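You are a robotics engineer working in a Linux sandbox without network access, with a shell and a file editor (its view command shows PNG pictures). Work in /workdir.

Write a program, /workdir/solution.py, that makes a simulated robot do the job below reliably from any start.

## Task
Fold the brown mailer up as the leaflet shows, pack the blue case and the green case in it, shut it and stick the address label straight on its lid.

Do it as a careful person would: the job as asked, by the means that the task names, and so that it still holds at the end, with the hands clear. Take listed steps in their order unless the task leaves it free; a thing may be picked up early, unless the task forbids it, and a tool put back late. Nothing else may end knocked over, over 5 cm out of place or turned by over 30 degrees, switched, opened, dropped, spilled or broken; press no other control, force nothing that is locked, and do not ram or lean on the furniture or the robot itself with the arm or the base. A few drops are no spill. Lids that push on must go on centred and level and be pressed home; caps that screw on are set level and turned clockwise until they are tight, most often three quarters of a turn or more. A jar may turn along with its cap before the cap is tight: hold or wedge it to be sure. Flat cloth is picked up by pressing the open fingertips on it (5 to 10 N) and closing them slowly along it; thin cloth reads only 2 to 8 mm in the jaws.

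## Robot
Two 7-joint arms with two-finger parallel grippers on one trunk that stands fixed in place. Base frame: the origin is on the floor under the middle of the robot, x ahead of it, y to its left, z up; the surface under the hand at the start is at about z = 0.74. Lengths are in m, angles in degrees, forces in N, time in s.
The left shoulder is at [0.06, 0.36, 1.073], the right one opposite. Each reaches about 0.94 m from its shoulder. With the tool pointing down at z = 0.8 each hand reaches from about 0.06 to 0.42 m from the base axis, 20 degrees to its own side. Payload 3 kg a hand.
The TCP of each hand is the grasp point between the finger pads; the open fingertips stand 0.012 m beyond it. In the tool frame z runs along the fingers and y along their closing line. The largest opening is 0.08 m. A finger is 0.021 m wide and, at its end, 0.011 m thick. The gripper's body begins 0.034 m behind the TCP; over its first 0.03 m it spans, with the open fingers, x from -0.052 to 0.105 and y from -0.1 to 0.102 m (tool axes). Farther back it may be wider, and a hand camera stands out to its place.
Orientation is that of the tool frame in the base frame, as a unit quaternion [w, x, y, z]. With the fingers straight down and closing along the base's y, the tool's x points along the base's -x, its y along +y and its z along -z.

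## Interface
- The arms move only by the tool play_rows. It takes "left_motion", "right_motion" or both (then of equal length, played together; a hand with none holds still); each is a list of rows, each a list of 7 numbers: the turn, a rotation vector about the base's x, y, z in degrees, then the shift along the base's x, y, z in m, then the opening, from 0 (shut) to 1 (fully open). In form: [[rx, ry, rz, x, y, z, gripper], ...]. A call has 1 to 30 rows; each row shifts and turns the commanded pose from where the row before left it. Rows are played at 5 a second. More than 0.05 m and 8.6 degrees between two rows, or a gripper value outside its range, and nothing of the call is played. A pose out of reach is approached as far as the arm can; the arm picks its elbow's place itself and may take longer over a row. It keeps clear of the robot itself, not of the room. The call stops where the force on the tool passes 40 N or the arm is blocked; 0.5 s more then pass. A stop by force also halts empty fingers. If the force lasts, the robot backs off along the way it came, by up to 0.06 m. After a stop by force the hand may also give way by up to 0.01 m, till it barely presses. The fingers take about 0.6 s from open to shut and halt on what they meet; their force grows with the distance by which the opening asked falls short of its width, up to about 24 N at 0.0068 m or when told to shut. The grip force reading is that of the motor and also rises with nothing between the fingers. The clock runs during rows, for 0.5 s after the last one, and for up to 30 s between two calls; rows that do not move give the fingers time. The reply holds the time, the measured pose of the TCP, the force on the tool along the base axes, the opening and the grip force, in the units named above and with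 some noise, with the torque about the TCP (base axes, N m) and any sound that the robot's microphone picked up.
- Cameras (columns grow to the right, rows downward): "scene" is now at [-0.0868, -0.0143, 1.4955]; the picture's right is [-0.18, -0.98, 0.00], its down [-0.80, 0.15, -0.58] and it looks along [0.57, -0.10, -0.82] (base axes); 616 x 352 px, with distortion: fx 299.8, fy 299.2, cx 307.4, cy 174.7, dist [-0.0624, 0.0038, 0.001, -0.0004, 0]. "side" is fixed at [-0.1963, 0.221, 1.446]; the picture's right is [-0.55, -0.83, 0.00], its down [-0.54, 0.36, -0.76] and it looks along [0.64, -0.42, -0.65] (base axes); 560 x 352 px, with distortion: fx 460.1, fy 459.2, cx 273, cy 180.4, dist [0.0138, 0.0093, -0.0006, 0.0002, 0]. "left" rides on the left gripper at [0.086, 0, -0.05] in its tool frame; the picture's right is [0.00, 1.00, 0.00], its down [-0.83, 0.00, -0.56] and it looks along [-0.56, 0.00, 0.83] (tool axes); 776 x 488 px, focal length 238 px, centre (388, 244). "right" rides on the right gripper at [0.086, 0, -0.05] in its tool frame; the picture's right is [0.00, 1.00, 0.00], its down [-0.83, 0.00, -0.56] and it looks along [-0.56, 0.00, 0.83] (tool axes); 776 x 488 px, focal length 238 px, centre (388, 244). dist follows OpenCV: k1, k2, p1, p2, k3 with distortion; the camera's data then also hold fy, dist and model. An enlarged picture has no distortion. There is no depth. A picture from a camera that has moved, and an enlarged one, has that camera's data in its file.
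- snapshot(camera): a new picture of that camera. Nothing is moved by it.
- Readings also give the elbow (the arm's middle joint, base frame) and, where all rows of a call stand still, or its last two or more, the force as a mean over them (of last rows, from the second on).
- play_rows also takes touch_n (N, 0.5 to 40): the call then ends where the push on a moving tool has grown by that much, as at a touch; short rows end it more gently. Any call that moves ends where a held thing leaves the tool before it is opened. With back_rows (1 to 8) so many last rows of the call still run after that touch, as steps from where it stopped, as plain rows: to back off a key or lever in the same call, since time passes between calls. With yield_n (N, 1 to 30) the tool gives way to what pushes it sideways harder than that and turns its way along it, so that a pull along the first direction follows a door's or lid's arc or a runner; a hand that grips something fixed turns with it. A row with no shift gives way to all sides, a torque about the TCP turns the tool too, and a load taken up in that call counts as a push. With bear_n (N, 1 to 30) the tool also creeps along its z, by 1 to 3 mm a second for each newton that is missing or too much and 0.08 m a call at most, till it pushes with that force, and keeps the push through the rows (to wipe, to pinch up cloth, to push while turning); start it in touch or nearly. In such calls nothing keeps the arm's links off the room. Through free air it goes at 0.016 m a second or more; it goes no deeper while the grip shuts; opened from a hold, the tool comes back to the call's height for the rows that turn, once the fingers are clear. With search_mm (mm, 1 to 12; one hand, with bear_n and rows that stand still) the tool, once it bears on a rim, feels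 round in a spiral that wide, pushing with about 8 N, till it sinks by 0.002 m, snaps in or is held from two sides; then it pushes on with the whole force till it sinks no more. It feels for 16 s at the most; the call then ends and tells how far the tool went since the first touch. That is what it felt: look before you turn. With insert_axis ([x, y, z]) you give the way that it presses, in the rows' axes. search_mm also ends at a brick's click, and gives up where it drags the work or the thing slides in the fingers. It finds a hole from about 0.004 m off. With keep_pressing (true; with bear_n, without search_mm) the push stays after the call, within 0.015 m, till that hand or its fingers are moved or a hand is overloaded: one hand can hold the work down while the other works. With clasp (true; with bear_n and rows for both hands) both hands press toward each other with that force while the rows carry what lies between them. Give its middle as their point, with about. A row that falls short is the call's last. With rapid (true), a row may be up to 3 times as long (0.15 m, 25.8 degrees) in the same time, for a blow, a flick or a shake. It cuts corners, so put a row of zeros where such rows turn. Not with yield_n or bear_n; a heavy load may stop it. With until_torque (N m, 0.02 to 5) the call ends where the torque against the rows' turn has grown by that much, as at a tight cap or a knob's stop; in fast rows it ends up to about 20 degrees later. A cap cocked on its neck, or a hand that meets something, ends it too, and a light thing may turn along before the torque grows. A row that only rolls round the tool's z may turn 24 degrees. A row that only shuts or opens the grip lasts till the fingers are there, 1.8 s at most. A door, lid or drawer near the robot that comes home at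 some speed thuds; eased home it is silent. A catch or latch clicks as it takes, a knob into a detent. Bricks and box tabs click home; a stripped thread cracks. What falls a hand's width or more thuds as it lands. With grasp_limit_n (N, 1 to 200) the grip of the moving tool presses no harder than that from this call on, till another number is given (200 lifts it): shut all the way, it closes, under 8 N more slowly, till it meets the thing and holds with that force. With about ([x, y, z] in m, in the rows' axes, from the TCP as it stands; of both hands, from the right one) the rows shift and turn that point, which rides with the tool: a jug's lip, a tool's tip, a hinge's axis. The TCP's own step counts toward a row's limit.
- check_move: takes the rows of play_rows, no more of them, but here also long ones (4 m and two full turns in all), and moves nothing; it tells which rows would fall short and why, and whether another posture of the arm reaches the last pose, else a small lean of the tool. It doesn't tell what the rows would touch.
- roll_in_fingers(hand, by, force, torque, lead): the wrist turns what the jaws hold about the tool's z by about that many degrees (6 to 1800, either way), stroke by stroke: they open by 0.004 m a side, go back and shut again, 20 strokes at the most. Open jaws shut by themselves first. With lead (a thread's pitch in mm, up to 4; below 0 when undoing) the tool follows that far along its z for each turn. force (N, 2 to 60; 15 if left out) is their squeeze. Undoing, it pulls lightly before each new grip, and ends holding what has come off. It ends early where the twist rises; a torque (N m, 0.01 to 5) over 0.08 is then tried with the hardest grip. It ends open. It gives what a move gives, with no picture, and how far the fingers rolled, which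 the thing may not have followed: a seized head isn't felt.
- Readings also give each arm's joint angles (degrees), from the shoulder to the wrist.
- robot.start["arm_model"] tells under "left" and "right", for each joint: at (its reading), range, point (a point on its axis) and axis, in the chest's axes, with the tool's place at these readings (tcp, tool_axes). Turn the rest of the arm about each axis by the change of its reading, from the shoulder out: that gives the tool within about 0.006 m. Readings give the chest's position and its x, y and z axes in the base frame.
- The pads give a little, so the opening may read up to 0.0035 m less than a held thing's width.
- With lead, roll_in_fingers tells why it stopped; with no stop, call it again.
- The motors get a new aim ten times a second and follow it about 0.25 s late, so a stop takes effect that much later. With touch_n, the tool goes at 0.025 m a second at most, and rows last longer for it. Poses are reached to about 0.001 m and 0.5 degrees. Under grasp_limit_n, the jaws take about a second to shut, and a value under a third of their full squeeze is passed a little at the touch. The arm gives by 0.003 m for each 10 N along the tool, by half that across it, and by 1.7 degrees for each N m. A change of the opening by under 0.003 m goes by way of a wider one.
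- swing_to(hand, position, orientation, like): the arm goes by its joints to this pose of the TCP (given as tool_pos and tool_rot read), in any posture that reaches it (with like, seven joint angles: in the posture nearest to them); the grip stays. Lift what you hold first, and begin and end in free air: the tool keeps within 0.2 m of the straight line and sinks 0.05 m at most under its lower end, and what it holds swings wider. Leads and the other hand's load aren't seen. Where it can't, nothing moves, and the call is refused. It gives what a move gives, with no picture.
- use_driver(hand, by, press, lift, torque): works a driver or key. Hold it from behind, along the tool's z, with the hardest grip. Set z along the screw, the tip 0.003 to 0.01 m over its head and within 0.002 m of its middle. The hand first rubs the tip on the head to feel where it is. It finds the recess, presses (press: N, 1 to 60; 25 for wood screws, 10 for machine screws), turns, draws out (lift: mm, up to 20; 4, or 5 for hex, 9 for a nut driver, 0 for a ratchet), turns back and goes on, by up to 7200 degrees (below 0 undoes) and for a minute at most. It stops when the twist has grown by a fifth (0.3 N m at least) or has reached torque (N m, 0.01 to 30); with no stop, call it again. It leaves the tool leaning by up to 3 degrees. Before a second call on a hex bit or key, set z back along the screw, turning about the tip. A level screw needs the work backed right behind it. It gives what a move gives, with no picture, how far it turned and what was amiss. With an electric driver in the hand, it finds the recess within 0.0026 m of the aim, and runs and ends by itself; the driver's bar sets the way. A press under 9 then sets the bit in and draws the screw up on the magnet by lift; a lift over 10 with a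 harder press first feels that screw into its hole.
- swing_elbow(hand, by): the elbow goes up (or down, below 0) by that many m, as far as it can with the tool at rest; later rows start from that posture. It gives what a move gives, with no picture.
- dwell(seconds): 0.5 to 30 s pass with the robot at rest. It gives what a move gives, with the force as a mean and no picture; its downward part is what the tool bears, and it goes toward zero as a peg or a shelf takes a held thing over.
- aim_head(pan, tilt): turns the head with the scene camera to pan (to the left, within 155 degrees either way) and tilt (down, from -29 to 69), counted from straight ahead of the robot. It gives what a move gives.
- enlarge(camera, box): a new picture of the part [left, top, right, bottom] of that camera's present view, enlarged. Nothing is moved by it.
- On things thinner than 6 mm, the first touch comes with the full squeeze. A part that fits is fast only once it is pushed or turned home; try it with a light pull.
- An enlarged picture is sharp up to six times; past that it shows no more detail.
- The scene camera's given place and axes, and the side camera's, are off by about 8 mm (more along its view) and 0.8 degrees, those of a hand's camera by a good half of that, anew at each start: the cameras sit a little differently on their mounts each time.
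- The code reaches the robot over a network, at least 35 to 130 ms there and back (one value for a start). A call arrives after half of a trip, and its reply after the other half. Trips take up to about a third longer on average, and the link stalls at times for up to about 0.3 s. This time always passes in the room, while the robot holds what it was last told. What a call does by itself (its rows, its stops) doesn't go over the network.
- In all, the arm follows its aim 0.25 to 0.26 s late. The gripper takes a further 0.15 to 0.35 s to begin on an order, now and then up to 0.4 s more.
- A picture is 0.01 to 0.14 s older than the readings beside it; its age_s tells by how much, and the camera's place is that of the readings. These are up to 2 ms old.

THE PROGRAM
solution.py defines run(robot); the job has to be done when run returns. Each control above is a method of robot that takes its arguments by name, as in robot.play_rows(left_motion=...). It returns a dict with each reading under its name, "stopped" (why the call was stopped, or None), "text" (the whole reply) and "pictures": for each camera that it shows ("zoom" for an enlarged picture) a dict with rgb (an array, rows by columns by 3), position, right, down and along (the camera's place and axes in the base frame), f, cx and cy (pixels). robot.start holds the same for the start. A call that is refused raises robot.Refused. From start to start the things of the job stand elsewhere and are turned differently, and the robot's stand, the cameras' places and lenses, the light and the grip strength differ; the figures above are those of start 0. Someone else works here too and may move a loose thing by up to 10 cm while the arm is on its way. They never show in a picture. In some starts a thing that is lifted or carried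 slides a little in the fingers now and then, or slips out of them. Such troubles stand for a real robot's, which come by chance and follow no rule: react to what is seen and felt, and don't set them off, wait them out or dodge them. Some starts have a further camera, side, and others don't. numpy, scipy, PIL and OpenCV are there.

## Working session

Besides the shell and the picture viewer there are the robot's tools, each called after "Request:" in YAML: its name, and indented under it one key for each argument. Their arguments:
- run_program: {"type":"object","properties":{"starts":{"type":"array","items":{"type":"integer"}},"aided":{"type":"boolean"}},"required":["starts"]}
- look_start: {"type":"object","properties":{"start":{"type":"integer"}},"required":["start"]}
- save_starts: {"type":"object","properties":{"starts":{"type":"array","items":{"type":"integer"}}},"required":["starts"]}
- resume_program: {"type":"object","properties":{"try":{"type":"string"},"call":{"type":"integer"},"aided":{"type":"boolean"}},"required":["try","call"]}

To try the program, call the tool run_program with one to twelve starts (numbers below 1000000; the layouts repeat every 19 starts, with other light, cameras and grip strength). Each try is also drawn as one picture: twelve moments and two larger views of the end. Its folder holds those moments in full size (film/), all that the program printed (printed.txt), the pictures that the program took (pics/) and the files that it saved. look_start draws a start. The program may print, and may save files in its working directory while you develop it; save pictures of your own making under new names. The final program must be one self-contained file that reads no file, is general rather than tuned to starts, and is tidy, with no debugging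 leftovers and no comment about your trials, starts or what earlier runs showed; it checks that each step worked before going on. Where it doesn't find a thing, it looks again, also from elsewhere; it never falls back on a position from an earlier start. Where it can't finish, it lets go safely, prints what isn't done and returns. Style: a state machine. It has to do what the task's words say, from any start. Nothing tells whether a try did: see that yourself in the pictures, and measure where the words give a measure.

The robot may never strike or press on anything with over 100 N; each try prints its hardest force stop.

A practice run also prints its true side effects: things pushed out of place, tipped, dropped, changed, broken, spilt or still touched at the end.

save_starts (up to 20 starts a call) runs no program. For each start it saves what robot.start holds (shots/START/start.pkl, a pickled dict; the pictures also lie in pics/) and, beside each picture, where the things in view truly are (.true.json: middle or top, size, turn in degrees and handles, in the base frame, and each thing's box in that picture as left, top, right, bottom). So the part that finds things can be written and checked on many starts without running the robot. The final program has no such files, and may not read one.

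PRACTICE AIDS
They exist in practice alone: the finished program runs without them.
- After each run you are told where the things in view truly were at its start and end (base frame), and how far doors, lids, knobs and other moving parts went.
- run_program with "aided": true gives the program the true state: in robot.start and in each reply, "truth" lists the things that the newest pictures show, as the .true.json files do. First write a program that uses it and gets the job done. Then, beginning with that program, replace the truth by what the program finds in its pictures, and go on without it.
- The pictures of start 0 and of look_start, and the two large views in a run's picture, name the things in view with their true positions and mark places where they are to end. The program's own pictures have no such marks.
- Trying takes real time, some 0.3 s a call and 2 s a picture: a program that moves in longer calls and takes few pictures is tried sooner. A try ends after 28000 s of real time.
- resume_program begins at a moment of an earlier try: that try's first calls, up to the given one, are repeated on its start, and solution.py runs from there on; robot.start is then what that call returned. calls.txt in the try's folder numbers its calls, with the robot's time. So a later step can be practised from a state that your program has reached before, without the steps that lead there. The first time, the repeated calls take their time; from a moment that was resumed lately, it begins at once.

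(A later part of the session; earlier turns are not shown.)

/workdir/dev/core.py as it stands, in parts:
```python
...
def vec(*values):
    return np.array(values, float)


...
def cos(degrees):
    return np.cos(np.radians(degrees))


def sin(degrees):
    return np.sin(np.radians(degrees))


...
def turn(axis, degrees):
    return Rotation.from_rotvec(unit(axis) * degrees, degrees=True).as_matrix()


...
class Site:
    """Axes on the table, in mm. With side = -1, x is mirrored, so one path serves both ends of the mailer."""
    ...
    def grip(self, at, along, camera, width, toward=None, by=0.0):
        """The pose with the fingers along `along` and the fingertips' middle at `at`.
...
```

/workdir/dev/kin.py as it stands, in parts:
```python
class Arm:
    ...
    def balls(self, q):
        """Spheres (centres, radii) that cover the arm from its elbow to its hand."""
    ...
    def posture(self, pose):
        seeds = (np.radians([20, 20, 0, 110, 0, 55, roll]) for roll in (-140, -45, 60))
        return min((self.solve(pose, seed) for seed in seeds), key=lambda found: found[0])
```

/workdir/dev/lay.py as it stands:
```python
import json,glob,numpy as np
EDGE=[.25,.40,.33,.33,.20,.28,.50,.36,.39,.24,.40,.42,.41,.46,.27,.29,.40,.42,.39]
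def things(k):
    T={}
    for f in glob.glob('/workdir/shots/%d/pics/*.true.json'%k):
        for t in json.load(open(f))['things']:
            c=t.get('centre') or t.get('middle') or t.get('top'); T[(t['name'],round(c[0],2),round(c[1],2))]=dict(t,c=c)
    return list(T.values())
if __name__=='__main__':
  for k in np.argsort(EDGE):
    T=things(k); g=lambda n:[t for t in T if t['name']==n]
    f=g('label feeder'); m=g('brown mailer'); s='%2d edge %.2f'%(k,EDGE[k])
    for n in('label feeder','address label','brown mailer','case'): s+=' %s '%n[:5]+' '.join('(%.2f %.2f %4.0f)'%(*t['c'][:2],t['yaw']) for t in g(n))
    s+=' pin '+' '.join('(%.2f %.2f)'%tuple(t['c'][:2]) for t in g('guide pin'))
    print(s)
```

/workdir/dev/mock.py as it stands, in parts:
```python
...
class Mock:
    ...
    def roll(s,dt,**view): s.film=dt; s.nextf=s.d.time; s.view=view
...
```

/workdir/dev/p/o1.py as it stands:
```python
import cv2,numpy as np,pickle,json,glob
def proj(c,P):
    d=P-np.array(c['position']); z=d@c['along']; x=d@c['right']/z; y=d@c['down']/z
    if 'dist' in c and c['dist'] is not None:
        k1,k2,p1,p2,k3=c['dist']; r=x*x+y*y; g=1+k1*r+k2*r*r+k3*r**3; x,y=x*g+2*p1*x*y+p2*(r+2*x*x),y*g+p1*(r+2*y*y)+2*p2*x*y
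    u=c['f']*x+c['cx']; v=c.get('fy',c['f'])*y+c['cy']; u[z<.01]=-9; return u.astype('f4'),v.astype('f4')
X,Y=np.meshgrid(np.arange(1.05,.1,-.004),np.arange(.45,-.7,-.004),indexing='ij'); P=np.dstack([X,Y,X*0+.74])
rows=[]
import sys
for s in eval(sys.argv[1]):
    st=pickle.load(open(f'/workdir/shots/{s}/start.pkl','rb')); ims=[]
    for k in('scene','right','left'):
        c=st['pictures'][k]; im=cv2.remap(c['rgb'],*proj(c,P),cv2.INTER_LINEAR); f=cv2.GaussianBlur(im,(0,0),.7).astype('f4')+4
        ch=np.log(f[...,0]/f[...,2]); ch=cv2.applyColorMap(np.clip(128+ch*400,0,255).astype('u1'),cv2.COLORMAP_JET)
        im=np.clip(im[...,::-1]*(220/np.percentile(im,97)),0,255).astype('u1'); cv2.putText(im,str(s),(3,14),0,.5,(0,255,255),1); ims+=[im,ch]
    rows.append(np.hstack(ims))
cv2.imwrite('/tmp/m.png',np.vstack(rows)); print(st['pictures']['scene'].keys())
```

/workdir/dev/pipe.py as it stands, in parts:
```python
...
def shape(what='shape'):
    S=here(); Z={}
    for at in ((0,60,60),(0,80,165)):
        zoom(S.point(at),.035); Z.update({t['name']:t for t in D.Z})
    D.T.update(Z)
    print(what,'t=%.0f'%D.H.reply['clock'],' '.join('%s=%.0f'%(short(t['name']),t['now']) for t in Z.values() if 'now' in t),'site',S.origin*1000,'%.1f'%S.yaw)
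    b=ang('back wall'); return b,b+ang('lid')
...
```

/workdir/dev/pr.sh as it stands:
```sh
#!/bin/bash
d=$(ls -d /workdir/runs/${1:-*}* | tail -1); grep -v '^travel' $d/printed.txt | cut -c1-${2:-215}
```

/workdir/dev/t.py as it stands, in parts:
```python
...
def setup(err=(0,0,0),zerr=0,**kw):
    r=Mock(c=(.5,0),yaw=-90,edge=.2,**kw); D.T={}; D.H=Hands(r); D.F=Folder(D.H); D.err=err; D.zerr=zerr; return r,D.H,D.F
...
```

View /tmp/m.png

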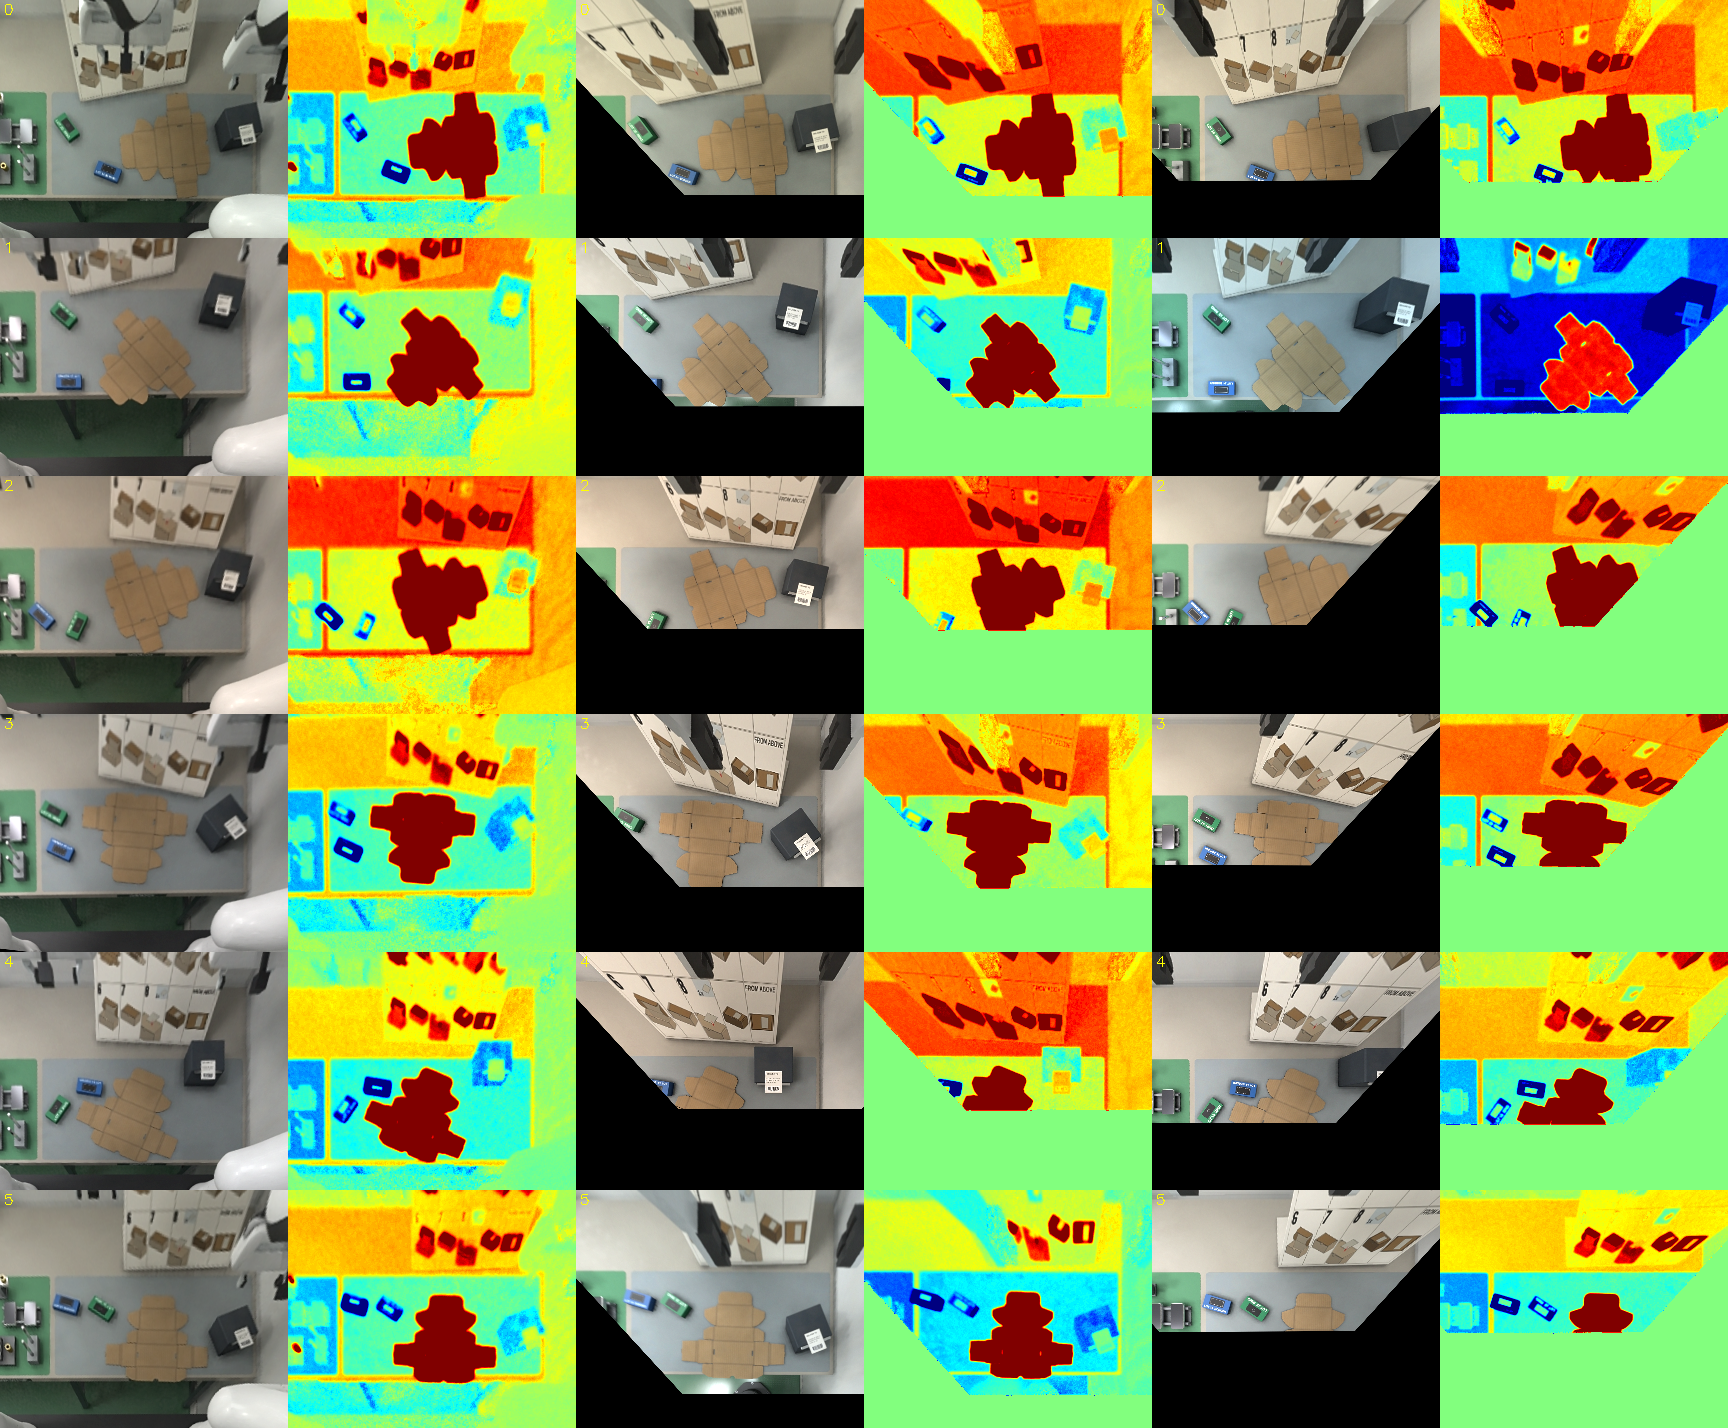

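```bash
cd /workdir/dev/p && cat > o2.py <<'E'
import cv2,numpy as np,pickle,json,glob,sys
sys.path.insert(0,'..'); from lay import things
exec(open('o1.py').read().split('X,Y=')[0])
xs=np.arange(.1,1.1,.004); ys=np.arange(-.75,.5,.004)
X,Y=np.meshgrid(xs,ys,indexing='ij'); P=np.dstack([X,Y,X*0+.74])
out={}
for s in range(19):
    st=pickle.load(open(f'/workdir/shots/{s}/start.pkl','rb')); c=st['pictures']['scene']
    f=cv2.GaussianBlur(cv2.remap(c['rgb'],*proj(c,P),cv2.INTER_LINEAR).astype('f4'),(0,0),.8)+4; w=np.log(f[...,0]/f[...,2])
    def step(ax,sg): return np.exp(-((sg*(np.roll(w,-2,ax)-np.roll(w,2,ax))-.25)/.13)**2)
    E=[step(0,-1),step(0,1),step(1,-1),step(1,1)]
    best=(0,)
    for d in range(90,118,2):
        for l in range(170,225,2):
            a=[cv2.boxFilter(e,-1,k,anchor=(0,0),normalize=False) for e,k in zip(E,((l,1),(l,1),(1,d),(1,d)))]
            n,m=w.shape[0]-d,w.shape[1]-l
            S=a[0][:n,:m]+a[1][d:,:m]+a[2][:n,:m]+a[3][:n,l:]; i,j=np.unravel_index(S.argmax(),S.shape)
            if S[i,j]>best[0]: best=(S[i,j],xs[i],xs[i+d],ys[j],ys[j+l],S[i,j]/(2*l+2*d))
    _,x0,x1,y0,y1,q=best; out[s]=(x0,x1,y0,y1)
    T=things(s); lab=[t for t in T if t['name']=='address label'][0]; a=np.radians(lab['yaw']); fc=np.array(lab['c'][:2])+.05*np.array([-np.sin(a),np.cos(a)])
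    left=fc[1]+.06*abs(np.sin(a))+.059*abs(np.cos(a))
    print('%2d q%.2f front %.3f d %.3f right %.3f left %.3f l %.3f | feeder dx %.2f left %.3f room %.3f wall gap %.3f |'%(s,q,x0,x1-x0,y0,y1,y1-y0,fc[0]-x0,left,y1-left,lab['c'][1]-y0),' '.join('%s(%.2f,%.3f,h%.0f)'%(t['name'][:9],t['c'][0]-x0,t['c'][1]-y1,(t['foot_top_z'][1]-.74)*1000) for t in T if t['c'][1]>y1 and t['name']!='case' and 'foot_top_z' in t or t['name']=='leaflet'))
pickle.dump(out,open('mats.pkl','wb'))
print([t for t in things(14) if t['name']=='leaflet'],[t for t in things(2) if t['c'][1]>.3])
E
python o2.py
```

```text
 0 q0.39 front 0.272 d 0.408 right -0.222 left 0.498 l 0.720 | feeder dx 0.23 left -0.407 room 0.905 wall gap -0.268 | 
 1 q0.25 front 0.436 d 0.408 right -0.514 left 0.286 l 0.800 | feeder dx 0.29 left -0.338 room 0.624 wall gap 0.116 | guide pin(0.05,0.079,h99) guide pin(0.10,0.079,h99)
 2 q0.27 front 0.356 d 0.408 right -0.514 left 0.294 l 0.808 | feeder dx 0.26 left -0.362 room 0.656 wall gap 0.092 | guide pin(0.13,0.071,h99) small bla(0.25,0.081,h24) guide pin(0.08,0.071,h99) ribbed re(0.25,0.121,h16) pin block(0.11,0.071,h25)
 3 q0.32 front 0.348 d 0.408 right -0.522 left 0.286 l 0.808 | feeder dx 0.19 left -0.324 room 0.610 wall gap 0.085 | small bla(0.21,0.089,h24) guide pin(0.09,0.079,h99)
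 4 q0.34 front 0.224 d 0.400 right -0.350 left 0.498 l 0.848 | feeder dx 0.34 left -0.279 room 0.777 wall gap 0.011 | leaflet(0.55,-0.645,h265)
 5 q0.30 front 0.312 d 0.392 right -0.398 left 0.498 l 0.896 | feeder dx 0.15 left -0.383 room 0.881 wall gap -0.081 | 
 6 q0.35 front 0.104 d 0.384 right -0.398 left 0.498 l 0.896 | feeder dx 0.74 left -0.333 room 0.831 wall gap 0.008 | 
 7 q0.30 front 0.376 d 0.392 right -0.398 left 0.498 l 0.896 | feeder dx 0.10 left -0.382 room 0.880 wall gap -0.079 | 
 8 q0.25 front 0.416 d 0.392 right -0.398 left 0.498 l 0.896 | feeder dx 0.28 left -0.370 room 0.868 wall gap -0.075 | 
 9 q0.32 front 0.268 d 0.408 right -0.306 left 0.494 l 0.800 | feeder dx 0.33 left -0.382 room 0.876 wall gap -0.133 | 
10 q0.30 front 0.420 d 0.408 right -0.514 left 0.286 l 0.800 | feeder dx 0.26 left -0.301 room 0.587 wall gap 0.156 | guide pin(0.12,0.079,h99) guide pin(0.07,0.079,h99) pin block(0.09,0.079,h25) small bla(0.23,0.089,h24)
11 q0.26 front 0.452 d 0.424 right -0.402 left 0.494 l 0.896 | feeder dx 0.16 left -0.349 room 0.843 wall gap -0.042 | 
12 q0.27 front 0.412 d 0.408 right -0.402 left 0.494 l 0.896 | feeder dx 0.26 left -0.328 room 0.822 wall gap -0.032 | leaflet(0.52,-0.492,h265)
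13 q0.27 front 0.480 d 0.408 right -0.402 left 0.494 l 0.896 | feeder dx 0.23 left -0.410 room 0.904 wall gap -0.068 | 
14 q0.30 front 0.268 d 0.392 right -0.398 left 0.498 l 0.896 | feeder dx 0.33 left -0.388 room 0.886 wall gap -0.068 | leaflet(0.51,-0.553,h265)
15 q0.40 front 0.336 d 0.408 right -0.186 left 0.494 l 0.680 | feeder dx 0.32 left -0.447 room 0.941 wall gap -0.341 | 
16 q0.26 front 0.428 d 0.408 right -0.522 left 0.278 l 0.800 | feeder dx 0.11 left -0.294 room 0.572 wall gap 0.120 | guide pin(0.11,0.087,h99) small bla(0.23,0.097,h24)
17 q0.30 front 0.440 d 0.408 right -0.522 left 0.278 l 0.800 | feeder dx 0.12 left -0.347 room 0.625 wall gap 0.104 | guide pin(0.10,0.087,h99) guide pin(0.05,0.087,h99)
18 q0.26 front 0.412 d 0.392 right -0.398 left 0.498 l 0.896 | feeder dx 0.26 left -0.330 room 0.828 wall gap -0.041 | 
[{'name': 'leaflet', 'centre': [0.781, -0.055, 0.873], 'size': [0.42, 0.193, 0.265], 'yaw': -76.0, 'tilt': 0, 'foot_top_z': [0.74, 1.005], 'box': [148, 145, 514, 417], 'c': [0.781, -0.055, 0.873]}] [{'name': 'guide pin', 'centre': [0.49, 0.365, 0.792], 'size': [0.012, 0.012, 0.094], 'yaw': -90.0, 'tilt': 0, 'foot_top_z': [0.745, 0.839], 'box': [505, 23, 559, 53], 'c': [0.49, 0.365, 0.792]}, {'name': 'small black plate', 'centre': [0.605, 0.375, 0.76], 'size': [0.046, 0.092, 0.008], 'yaw': -90.0, 'tilt': 0, 'foot_top_z': [0.756, 0.764], 'box': [469, 119, 520, 191], 'c': [0.605, 0.375, 0.76]}, {'name': 'guide pin', 'centre': [0.44, 0.365, 0.792], 'size': [0.012, 0.012, 0.094], 'yaw': -90.0, 'tilt': 0, 'foot_top_z': [0.745, 0.839], 'c': [0.44, 0.365, 0.792]}, {'name': 'ribbed rest', 'centre': [0.605, 0.415, 0.748], 'size': [0.15, 0.075, 0.016], 'yaw': -90.0, 'tilt': 0, 'foot_top_z': [0.74, 0.756], 'box': [458, 124, 587, 181], 'c': [0.605, 0.415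, 0.748]}, {'name': 'pin block', 'centre': [0.465, 0.365, 0.752], 'size': [0.04, 0.1, 0.025], 'yaw': -90.0, 'tilt': 0, 'foot_top_z': [0.74, 0.765], 'box': [480, 0, 542, 75], 'c': [0.465, 0.365, 0.752]}]
```

```bash
cd /workdir; sed -n '/def raise_flap/,/def pinch_upright/p' runs/048*/solution.py; grep -n "^FRONT_WALL\|^TUCK_FLAP\|^SIDE_FLAP\|^EAR=" runs/048*/solution.py runs/051*/solution.py; dev/pr.sh 048 200 | sed -n '1,75p'; cat dev/t12.py dev/t14.py
```

```text
    def raise_flap(self, site, flap, camera, newtons):
        """Stands a flat flap up by its edge with one pad, so that it stays half raised."""
        hands, hand = self.hands, hand_at(site.side)
        inward, length = site.vector(-flap.outward), flap.length
        pose = site.grip(flap.at(length + 7, 1), leaning(flap.outward, 3.6), camera, 60, flap.outward, 30)
        self.travel(site, pose.raised(17), 110)
        self.land(hand, pose)
        push = dict(bear_n=newtons, insert_axis=inward.tolist())
        hands.move(hand, hands.aim[hand].raised(GIVE * hands.force(hand)[2] + 0.3), rest=1)
        hands.bear(hand, 3, rest=7, insert_axis=inward.tolist())
        hands.bear(hand, 4, insert_axis=DOWN.tolist())
        hands.move(hand, hands.aim[hand], rest=4, **push); note('met', hand)
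        start = hands.aim[hand]

        def arc(angle, beyond=0.0):
            radius = length + beyond
            return start.raised(radius * sin(angle)).shifted(inward * (length - radius * cos(angle)) * MM)

        hands.move(hand, *[arc(angle) for angle in (0.5, 1.2, 2.2, 3.5, 5, 7, 9, 11, 13, 16)], **push); note('lifted', hand, 'now')
        if (hands.aim[hand].p - start.p) @ inward > 9 * MM:
            raise Trouble(f"the {flap.name} slipped off the finger")
        hands.move(hand, *[arc(*stage) for stage in ((22, 0), (30, -0.5), (38, -1), (46, -1.5), (54, -2), (62, -2), (72, -2.5), (86, -3))], step=6); note('86', hand, 'now')
        hands.move(hand, arc(70, 2), arc(55, 10), arc(55, 10).raised(15), step=20)

    def pinch_upright(self, site, flap, camera):
runs/048_start8/solution.py:345:FRONT_WALL = Flap("front wall", vec(60, -WALL_Y, 0), FRONT, WALL)
runs/048_start8/solution.py:346:TUCK_FLAP = Flap("tuck flap", vec(8, TUCK_Y, 0), BACK, TUCK)
runs/048_start8/solution.py:347:SIDE_FLAP = Flap("side flap", vec(FLAP_X - 60, -20, 0), OUTWARD, 60)
runs/048_start8/solution.py:537:EAR=((33,12),(32,2),(29,-6),(23,-14),(15,-21),(4,-25),(-8,-25),(-15,-23))
runs/051_start8/solution.py:345:FRONT_WALL = Flap("front wall", vec(60, -WALL_Y, 0), FRONT, WALL)
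runs/051_start8/solution.py:346:TUCK_FLAP = Flap("tuck flap", vec(8, TUCK_Y, 0), BACK, TUCK)
runs/051_start8/solution.py:347:SIDE_FLAP = Flap("side flap", vec(FLAP_X - 60, -20, 0), OUTWARD, 60)
runs/051_start8/solution.py:544:EAR=((33,12),(32,2),(29,-6),(23,-13),(15,-18),(6,-19),(-4,-18),(-15,-15))
dragged  t=19 r p[ -4.3 -25.6  15.1] e[-1.9  0.7  2.3] F[-0.6  2.3  7.8] T[ 3.9  5.1 -1. ] w0.0 
DRAG 8 3 hand [-82.8  24.3   0. ] 0 card [-60.9  23.5   0. ] 1.0149195350390698 t 19.8
dragged  t=35 l p[-90.5  -7.7  15.5] e[-0.   0.9  2.6] F[-2.2  3.1  8.5] T[3.7 1.9 4. ] w0.0 
dragged  t=35 r p[104.4  67.1  14.4] e[-0.5 -1.5  1.9] F[ 0.9 -2.2  6.4] T[-3.1  0.3  3. ] w0.0 
DRAG 8 3 hand [-1.7 -7.   0. ] 17.24359856136679 card [-2.2 -6.6  0. ] 14.203079458905563 t 35.7
hold     t=50 l p[-75.9  49.7  17.8] e[ 0.1 -0.3  8. ] F[-3.1 -6.  26.7] T[-15.7  12.4   7. ] w75.0 
met      t=65 r p[ 59.2 -73.8  11.4] e[-0.8 -2.2 -0.4] F[ 2.9 -7.4  6.6] T[ 8.  -1.2  0. ] w59.8 
lifted   t=67 r p[ 60.8 -69.5  26.6] e[ 0.8 -1.8 -1.2] F[ 1.4 -6.  -0.7] T[-3.  -0.9  8. ] w60.7  | lbe=3 fw=6 low=3 llw=2 @[1. 3. 6.] 1 3
86       t=72 r p[ 59.3 -18.3  65.7] e[-0.7 -0.9 -1. ] F[-0.9 -3.6  1.1] T[-2.9  6.1  4. ] w60.3  | lbe=2 fw=79 llw=1 lfe=1 @[2. 8. 2.] 3 0
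RAISE    t=73 r p[ 60.3 -51.9  81. ] e[ 0.3  0.8 -1.5] F[-1.3  0.4  0. ] T[-2. -1.  0.] w59.8  | lbe=2 fw=38 llw=1 lfe=1 @[2. 8. 2.] 3 0
hold     t=86 l p[-144.8   -0.4   17.9] e[-0.8 -0.4  7.1] F[ 0.1 -1.6 23.7] T[-16.6   7.1   3. ] w63.6 
met      t=102 r p[  9.1 214.6  13.2] e[1.1 1.5 0.2] F[0.  5.  2.9] T[19.8 -3.3 -1. ] w60.4 
lifted   t=105 r p[ 10.  210.4  27. ] e[ 2.   2.4 -0. ] F[3.8 7.9 0.4] T[  9.8  -3.7 -16. ] w60.8  | lid=2 lfe=1 lbe=1 llw=1 bw=2 fw=38 @[-0. -2.  2.] -1 0
86       t=108 r p[  8.  165.2  60.8] e[ 0.  -0.4  0.1] F[-0.3  3.6  2.3] T[ 8.2  2.5 -4. ] w60.4  | liw=1 tuck=79 lfe=1 lbe=1 llw=1 @[-1. -7.  2.] -2 0
RAISE    t=110 r p[ 10.2 195.8  78.2] e[ 2.2 -1.4  0.4] F[ 0.1 -0.3  0.2] T[1.1 0.9 2. ] w60.0  | liw=1 tuck=38 lfe=1 lbe=1 llw=1 fw=38 @[-0. -6.  2.] -2 0
pad      t=116 r p[  9.2 210.8  17.2] e[-0.9  0.8 -0.1] F[0.5 0.1 0.5] T[1.1 3.  1. ] w60.0 
60       t=119 r p[  9.7 186.3  38. ] e[-0.4  0.7 -1.3] F[1.2 2.8 2.3] T[3.  0.9 0. ] w60.0 
pinch    t=123 r p[  9.4 189.9  43.3] e[-0.7 -1.3  1.2] F[0.6 2.1 2.5] T[ 3.7 -9.1 15. ] w2.4  | tuck=90 liw=1 lfe=1 lbe=1 llw=1 @[0. 0. 2.] 0 0
90       t=127 r p[ 10.1  42.2 189.1] e[-0.  -1.8  1.9] F[2.6 0.9 3.3] T[13.  -0.5  2. ] w2.4 
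over     t=131 r p[ 10.6 -96.4  96.7] e[0.6 0.7 1.8] F[0.3 5.4 2.1] T[ 33.4   9.8 -14. ] w2.4 
BACK     t=137 r p[ 11.2  59.2 229.9] e[ 1.1 -0.4 -0.5] F[-0.4  0.7 -0.9] T[-2.   0.1  3. ] w40.2  | liw=1 tuck=-8 lbe=-1 lfe=1 lid=12 bw=72 fw=38 @[0. 1. 2.] 0 0
90       t=148 r p[ 34.2 -60.   55.5] e[ 2.2 -2.3  0.1] F[ 0.  -2.8 -1. ] T[-4.  -0.9  7. ] w10.3 
over     t=150 r p[ 31.7 -23.7  38.5] e[-0.3 -0.1  3.7] F[-0.1 -4.3  9.3] T[ 7.1  1.8 -2. ] w10.0 
15N      t=152 r p[ 33.1 -22.9  37.8] e[1.1 0.7 3.7] F[ 0.1 -0.4 12.4] T[13.1  1.5  1. ] w10.1 
26N      t=154 r p[ 32.3 -21.   34.3] e[0.3 2.6 6.7] F[ 2.3  1.7 22.4] T[29.2  6.  -3. ] w10.1  | fw=147 liw=1 lfe=-21 rfe=-21 lbe=-1 bw=72 rbe=-1 @[0. 4. 1.] 1 0
FRONT    t=156 r p[ 32.6 -72.8  73.9] e[ 0.6 -0.5 -4. ] F[-0.  -0.2 -0.1] T[-2.9  3.1  2. ] w10.1  | liw=1 fw=82 lfe=-7 lbe=-1 rfe=-7 bw=72 lid=11 @[0. 3. 2.] 1 0
STRAIGHT right 0
swept    t=168 r p[ 90.5 -53.9  43.2] e[14.4  3.2  2.5] F[26.9 -2.3  8.3] T[ 35.1  19.2 -83. ] w45.7 
squeezed t=171 r p[ 76.  -48.8  40.7] e[-0.  -0.2  0. ] F[0.1 0.6 0. ] T[ 7.2  3.6 -2. ] w5.2 
EAR      t=174 r p[159.1 -39.   65.3] e[-1.7  0.6 -0.8] F[ 0.6 -0.1 -0.3] T[ 0.9 -1.1  3. ] w52.0  | liw=1 lfe=-7 lbe=-1 rfe=90 rbe=-1 @[-5.  0.  2.] -0 0
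swept    t=180 r p[76.8 58.  41.8] e[0.8 0.9 1.1] F[ 2.1 -0.2  0.9] T[ 0.2  4.  11. ] w45.9 
squeezed t=183 r p[76.5 49.4 40.9] e[0.5 0.8 0.2] F[3.1 0.8 1. ] T[-1.7  6.1  1. ] w9.3 
EAR      t=186 r p[160.1  40.6  67.1] e[-0.8  1.   1. ] F[ 0.3 -0.1 -0.9] T[0. 0. 1.] w51.7  | liw=1 lfe=-7 riw=1 rlw=2 rbe=89 rfe=90 @[-1.  1.  2.] 0 0
hold     t=202 r p[144.8  -0.3  17.3] e[ 0.8 -0.3  7.7] F[-2.  -5.6 25.8] T[-3.4 -7.8 -7. ] w63.9 
swept    t=214 l p[-77.  -57.1  41.7] e[-0.9 -0.   1. ] F[-0.4 -0.6  0.3] T[ 3.8 -4.2  5. ] w45.4 
squeezed t=217 l p[-76.9 -49.8  40.6] e[-0.8 -1.2 -0.1] F[-2.2 -0.4  1. ] T[0.1 1.  2. ] w9.4 
EAR      t=220 l p[-161.3  -39.4   66.7] e[-0.4  0.2  0.6] F[-0.4 -0.4 -1.3] T[-2.1 -0.9  1. ] w52.6  | riw=2 rfe=90 liw=1 rbe=89 lfe=91 lbe=-1 rlw=1 @[-0. -1.  2.] 1 0
swept    t=226 l p[-76.1  55.9  40.7] e[-0.1 -1.2  0. ] F[-2.   0.6  0.8] T[-2.3 -4.9 -3. ] w46.6 
squeezed t=229 l p[-77.2  47.4  41.5] e[-1.1 -1.2  0.8] F[-2.   1.2  0. ] T[-2.4 -5.9 -2. ] w9.5 
EAR      t=232 l p[-160.2   37.8   65.3] e[ 0.6 -1.8 -0.8] F[-0.3  0.1  0.6] T[-1.1 -0.9  3. ] w52.0  | riw=2 liw=1 rfe=90 rbe=89 llw=2 lbe=86 lfe=91 @[0. 1. 2.] -1 0
met      t=249 l p[-176.1  -20.4   15.1] e[-1.8 -0.4  1.7] F[-6.  -1.2  6. ] T[-6.  17.4  3. ] w60.8 
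lifted   t=251 l p[-173.1  -20.1   28.7] e[-1.8 -0.1 -1.2] F[-6.1  0.2 -0.5] T[-4.7  5.3 -1. ] w60.8  | riw=2 row=4 low=-2 rfe=90 rbe=89 lfe=99 lbe=86 rlw=1 @[0. 0. 8.] -0 4
86       t=255 l p[-118.2  -18.8   70.4] e[0.2 1.2 0.2] F[-2.2 -0.5  0.9] T[-2.8  4.2  1. ] w60.2  | liw=-72 riw=1 lwt=-14 low=80 lfe=91 rfe=90 rbe=89 lbe=86 llw=1 @[3. 1. 2.] -0 0
RAISE    t=257 l p[-154.8  -19.9   85.2] e[-0.3  0.1 -0.5] F[ 0.1 -0.5 -0.1] T[-4.   0.2  1. ] w60.3  | riw=1 liw=-33 lwt=-2 rfe=90 rbe=89 low=37 lfe=91 lbe=86 llw=1 @[3. 1. 2.] -0 0
met      t=271 l p[-176.4  -20.1   14.8] e[-1.1 -0.1  2.1] F[-3.7  0.5  4.2] T[ 0.3  6.  -1. ] w60.6 
lifted   t=273 l p[-171.6  -21.1   28. ] e[-1.7 -1.1 -1.2] F[-5.8 -0.4  1. ] T[-0.9  1.1 -2. ] w60.4  | liw=-20 riw=1 low=16 rfe=90 rbe=89 lfe=91 lbe=86 rlw=1 @[0. 0. 2.] -0 0
86       t=278 l p[-119.9  -21.2   70.5] e[-0.6 -1.2  0.9] F[-2.2 -0.4  0.4] T[-0.7  6.   4. ] w60.2  | liw=-79 lwt=-12 riw=1 low=82 lfe=91 rfe=90 rbe=89 lbe=86 llw=1 @[0. 0. 2.] -0 0
RAISE    t=279 l p[-156.5  -20.4   85. ] e[-1.  -0.4 -0. ] F[-0.3  0.1  0.3] T[-4.   0.2 -2. ] w60.3  | riw=1 liw=-37 lwt=-2 rfe=90 rbe=89 low=38 lfe=91 lbe=86 llw=1 @[0. 0. 2.] -0 0
met      t=293 l p[-175.4  -20.6   13.9] e[-1.2 -0.6 -0.6] F[-3.9 -1.   5. ] T[-1.9  1.1 -6. ] w60.6 
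lifted   t=296 l p[-171.2  -22.1   29.4] e[-1.7 -2.1 -1.7] F[-5.5  1.5  1.5] T[-1.   0.1  1. ] w60.9  | liw=-20 riw=1 low=16 rbe=89 rfe=90 lfe=91 lbe=86 rlw=1 @[0. 0. 2.] -0 0
86       t=300 l p[-119.1  -19.7   71. ] e[-0.9  0.3 -0.4] F[-1.9 -0.8  0.6] T[-1.4 11.1  3. ] w60.4  | liw=-79 riw=1 lwt=-11 low=83 lfe=91 rbe=89 rfe=90 lbe=86 llw=1 @[0. 0. 2.] -0 0
RAISE    t=301 l p[-156.5  -20.5   84.6] e[-2.1 -0.5 -2.3] F[ 0.3 -1.2 -0.8] T[ 3.8 -3.2 -1. ] w60.0  | riw=1 liw=-38 lwt=-3 rbe=89 rfe=90 low=38 lfe=91 lbe=86 llw=1 @[-1.  0.  2.] -0 0
met      t=316 l p[-176.2  -19.5   14.4] e[-1.   0.5  1. ] F[-3.4 -1.   4.1] T[ 0.2  4.  -3. ] w60.3 
lifted   t=319 l p[-171.   -21.1   30.7] e[-0.8 -1.1  0.8] F[-2.7 -1.3  1. ] T[ 5.2  2.7 -1. ] w60.7  | liw=-19 riw=1 low=16 rbe=89 rfe=90 lfe=91 lbe=86 rlw=1 @[0. 0. 2.] -0 0
86       t=323 l p[-120.   -20.    69.4] e[-0.9  0.  -0.9] F[-1.6 -0.2  1.2] T[ 2.3  5.9 -3. ] w60.3  | liw=-79 lwt=-11 riw=1 low=81 lfe=91 rbe=89 rfe=90 lbe=86 llw=1 @[0. 0. 2.] -0 0
RAISE    t=324 l p[-155.3  -17.9   85.7] e[ 0.1  2.1 -0. ] F[ 0.4  0.6 -0.5] T[-2.9  1.2  4. ] w60.2  | riw=1 liw=-36 lwt=-2 rbe=89 rfe=90 low=37 lfe=91 lbe=86 llw=1 @[0. 1. 2.] -0 0
TROUBLE RAISE failed ["left joints allow a turn about the tool's z of: [290.0, -120.0]"]
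trouble  t=324 l p[-155.3  -17.9   85.7] e[ 0.1  2.1 -0. ] F[ 0.4  0.6 -0.5] T[-2.9  1.2  4. ] w60.2 
trouble  t=324 r p[145.6   1.7  17.4] e[3.7 3.2 7.8] F[ 4.7  0.5 22.2] T[-19.6 -11.  -14. ] w63.9  | riw=1 liw=-36 lwt=-2 rbe=89 rfe=90 low=37 lfe=91 lbe=86 llw=1 @[0. 1. 2.] -0 0
exec(open('/workdir/dev/t.py').read())
def lid():
    a=shape(); return vec(WALL_Y+WALL*cos(a['bw']),HINGE_Z+WALL*sin(a['bw'])),a['bw']+a['lid']
def f(err,film=False):
    r,H,F=boxed(err); QUIET[0]=False
    F.hold_wall(here(-1)); r.log('hold')
    if film: r.roll(.55,az=0,el=89,size=.3,at=(.54,-.08,.83)); r.nextf+=2.5
    try: F.fold_wing(here(),*lid()); r.log('end')
    finally:
        if r.frames: r.frames=r.frames[:20]; r.save(5)
par(f,eval(sys.argv[1]))
exec(open('/workdir/dev/t.py').read())
def f(err,film=False,kw={}):
    r,H,F=boxed(err,packed=True,**{**dict(rw=100,lw=100),**kw}); QUIET[0]=False
    F.hold_corner(here(-1))
    if film: r.roll(film,az=-90,el=0,size=.34,at=(.53,0,.86)); r.nextf+=3
    try:
        a=shape(); b,l=a['bw'],a['bw']+a['lid']
        F.crease_tuck(here(),np.degrees(np.arctan2(WALL*sin(b)+LID*sin(l),WALL*cos(b)+LID*cos(l)))); r.log('creased')
        a=shape(); S=here(); F.tip_lid(S,max(a['bw'],0),a['bw']+a['lid']); F.let_go(S.facing(-1)); r.log('free'); F.tuck_in(S,a['bw']); r.log('end')
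    finally:
        if r.frames: r.frames=r.frames[:30]; r.save(6)
par(f,eval(sys.argv[1]))
```

```bash
cd /workdir/dev; cat > p/k1.py <<'E'
exec(open('/workdir/dev/t.py').read())
from lay import things
r,H,F=setup(); arm=H.arms['right']
def lab_pose(S,pitch,swing,cam):
    n=vec(0,sin(pitch),cos(pitch)); z=turn(n,swing)@vec(0,cos(pitch),-sin(pitch))
    c=np.cross(n,z); c*=cam*np.sign(c[0])
    return S.grip((0,-21,75),z,c,30)
for k in range(19):
    t=[t for t in things(k) if t['name']=='address label'][0]; S=Site(vec(*t['c'][:2],.74),t['yaw']); s='%2d (%.2f %.2f %4.0f)'%(k,*t['c'][:2],t['yaw'])
    for pitch,swing,cam in((45,0,-1),(45,0,1),(60,0,-1),(45,-25,-1),(45,-25,1)):
        p=lab_pose(S,pitch,swing,cam); c,q=arm.posture(p); b,rad=arm.balls(q)
        s+=' | %4.1f y%4.0f q4 %3.0f q6 %3.0f q7 %4.0f'%(c,((b[:,1]-rad).min()-t['c'][1])*1000,*np.degrees(q[[3,5,6]]))
    print(s)
E
python p/k1.py
```

```text
 0 (0.46 -0.49  -77) |  0.2 y-126 q4 156 q6  31 q7  -75 |  1.8 y-130 q4 166 q6  90 q7 -200 |  0.2 y -82 q4 152 q6  13 q7  -57 |  inf y-259 q4 163 q6  46 q7 -194 |  inf y-103 q4 169 q6 -32 q7 -109
 1 (0.68 -0.40 -103) |  0.2 y-202 q4 124 q6  25 q7 -139 |  0.2 y-213 q4 125 q6  26 q7   38 |  0.1 y -59 q4 130 q6 -14 q7   59 |  0.2 y-117 q4 125 q6  44 q7 -151 |  0.1 y-120 q4 125 q6  45 q7   28
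 2 (0.57 -0.42 -104) |  0.5 y-279 q4 146 q6  40 q7 -154 |  0.4 y-282 q4 146 q6  41 q7   25 |  0.2 y-151 q4 136 q6   9 q7 -149 |  0.2 y -92 q4 143 q6  44 q7 -140 |  0.2 y -95 q4 143 q6  45 q7   40
 3 (0.50 -0.44  -54) |  0.1 y-166 q4 150 q6  33 q7  -66 |  0.2 y-296 q4 153 q6 -15 q7 -119 |  0.1 y-134 q4 149 q6  18 q7  -46 |  0.7 y-135 q4 154 q6  35 q7 -105 |  1.0 y-334 q4 154 q6  34 q7  -50
 4 (0.51 -0.34  -90) |  0.8 y-392 q4 157 q6  44 q7 -167 |  0.8 y-398 q4 157 q6  45 q7   10 |  0.3 y-233 q4 145 q6  12 q7 -144 |  0.2 y-137 q4 153 q6  43 q7 -133 |  0.2 y-138 q4 153 q6  43 q7   47
 5 (0.42 -0.48  -68) |  0.4 y-134 q4 162 q6  36 q7  -73 |  1.2 y-238 q4 170 q6 -25 q7 -144 |  0.3 y-102 q4 160 q6  19 q7  -56 |  inf y-259 q4 165 q6  34 q7 -208 |  inf y-236 q4 173 q6 -32 q7 -175
 6 (0.80 -0.39 -119) |  0.2 y-145 q4 101 q6  27 q7 -152 |  0.1 y-150 q4 101 q6  28 q7   27 |  0.1 y-164 q4 100 q6  26 q7 -185 |  0.1 y -97 q4  93 q6  56 q7 -166 |  0.1 y -96 q4  93 q6  56 q7   14
 7 (0.43 -0.48  -69) |  0.3 y-132 q4 160 q6  34 q7  -73 |  1.2 y-239 q4 169 q6 -27 q7 -147 |  0.2 y -99 q4 157 q6  17 q7  -56 |  inf y-269 q4 164 q6  38 q7 -208 |  inf y-210 q4 173 q6 -32 q7 -160
 8 (0.65 -0.47  -63) |  0.1 y-139 q4 125 q6  20 q7  -54 |  0.1 y-241 q4 132 q6 -13 q7 -118 |  0.1 y-118 q4 128 q6   5 q7   -8 |  0.8 y -63 q4 130 q6  35 q7  -56 |  0.6 y-305 q4 130 q6  37 q7  -31
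 9 (0.55 -0.44 -118) |  0.2 y-108 q4 145 q6  31 q7 -117 |  0.3 y-114 q4 146 q6  32 q7   62 |  0.2 y-117 q4 141 q6  14 q7 -143 |  0.1 y -69 q4 143 q6  50 q7 -140 |  0.1 y -70 q4 143 q6  50 q7   40
10 (0.64 -0.36 -119) |  0.2 y-159 q4 131 q6  32 q7 -129 |  0.2 y-165 q4 131 q6  33 q7   50 |  0.1 y-172 q4 129 q6  20 q7 -157 |  0.1 y-119 q4 125 q6  56 q7 -148 |  0.1 y-119 q4 125 q6  56 q7   32
11 (0.56 -0.44  -69) |  0.2 y-125 q4 141 q6  25 q7  -70 |  0.7 y-263 q4 154 q6 -29 q7 -146 |  0.1 y -99 q4 138 q6   8 q7  -42 |  1.0 y-295 q4 148 q6  43 q7 -185 |  0.9 y-322 q4 149 q6  48 q7  -19
12 (0.62 -0.43  -60) |  0.1 y-148 q4 130 q6  22 q7  -59 |  0.2 y-272 q4 140 q6 -16 q7 -132 |  0.1 y-130 q4 132 q6   7 q7  -21 |  0.9 y -69 q4 136 q6  39 q7  -52 |  0.7 y-339 q4 136 q6  39 q7  -31
13 (0.66 -0.47  -90) |  0.4 y -59 q4 123 q6  20 q7  -53 |  0.3 y-290 q4 126 q6  26 q7  -12 |  0.1 y -58 q4 119 q6  -5 q7  -21 |  0.2 y -93 q4 127 q6  33 q7 -147 |  0.2 y-103 q4 127 q6  34 q7   31
14 (0.55 -0.47  -80) |  0.2 y-120 q4 142 q6  24 q7  -75 |  1.0 y-127 q4 153 q6  75 q7 -192 |  0.1 y -75 q4 137 q6   6 q7  -49 |  0.7 y-207 q4 149 q6  43 q7 -159 |  0.7 y-223 q4 149 q6  45 q7   17
15 (0.60 -0.53  -79) |  0.2 y-104 q4 130 q6  20 q7  -66 |  0.6 y-179 q4 144 q6 -26 q7 -140 |  0.1 y -77 q4 130 q6   3 q7  -27 |  0.7 y-203 q4 137 q6  39 q7 -177 |  0.6 y-231 q4 138 q6  43 q7   -7
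16 (0.50 -0.40  -59) |  0.2 y-151 q4 152 q6  31 q7  -71 |  0.9 y-308 q4 164 q6 -27 q7 -147 |  0.1 y-123 q4 150 q6  14 q7  -51 |  1.7 y -72 q4 160 q6  47 q7  -51 |  1.4 y-363 q4 159 q6  43 q7  -34
17 (0.52 -0.42  -84) |  0.7 y-115 q4 151 q6  28 q7  -75 |  0.5 y-356 q4 153 q6  35 q7  -27 |  0.2 y -74 q4 143 q6   8 q7  -58 |  0.4 y-104 q4 154 q6  39 q7 -130 |  0.4 y-107 q4 154 q6  39 q7   50
18 (0.63 -0.44  -58) |  0.1 y-154 q4 129 q6  23 q7  -56 |  0.1 y-274 q4 136 q6 -12 q7 -120 |  0.1 y-131 q4 131 q6   8 q7  -19 |  0.8 y -74 q4 134 q6  35 q7  -66 |  0.6 y-337 q4 134 q6  36 q7  -34
```

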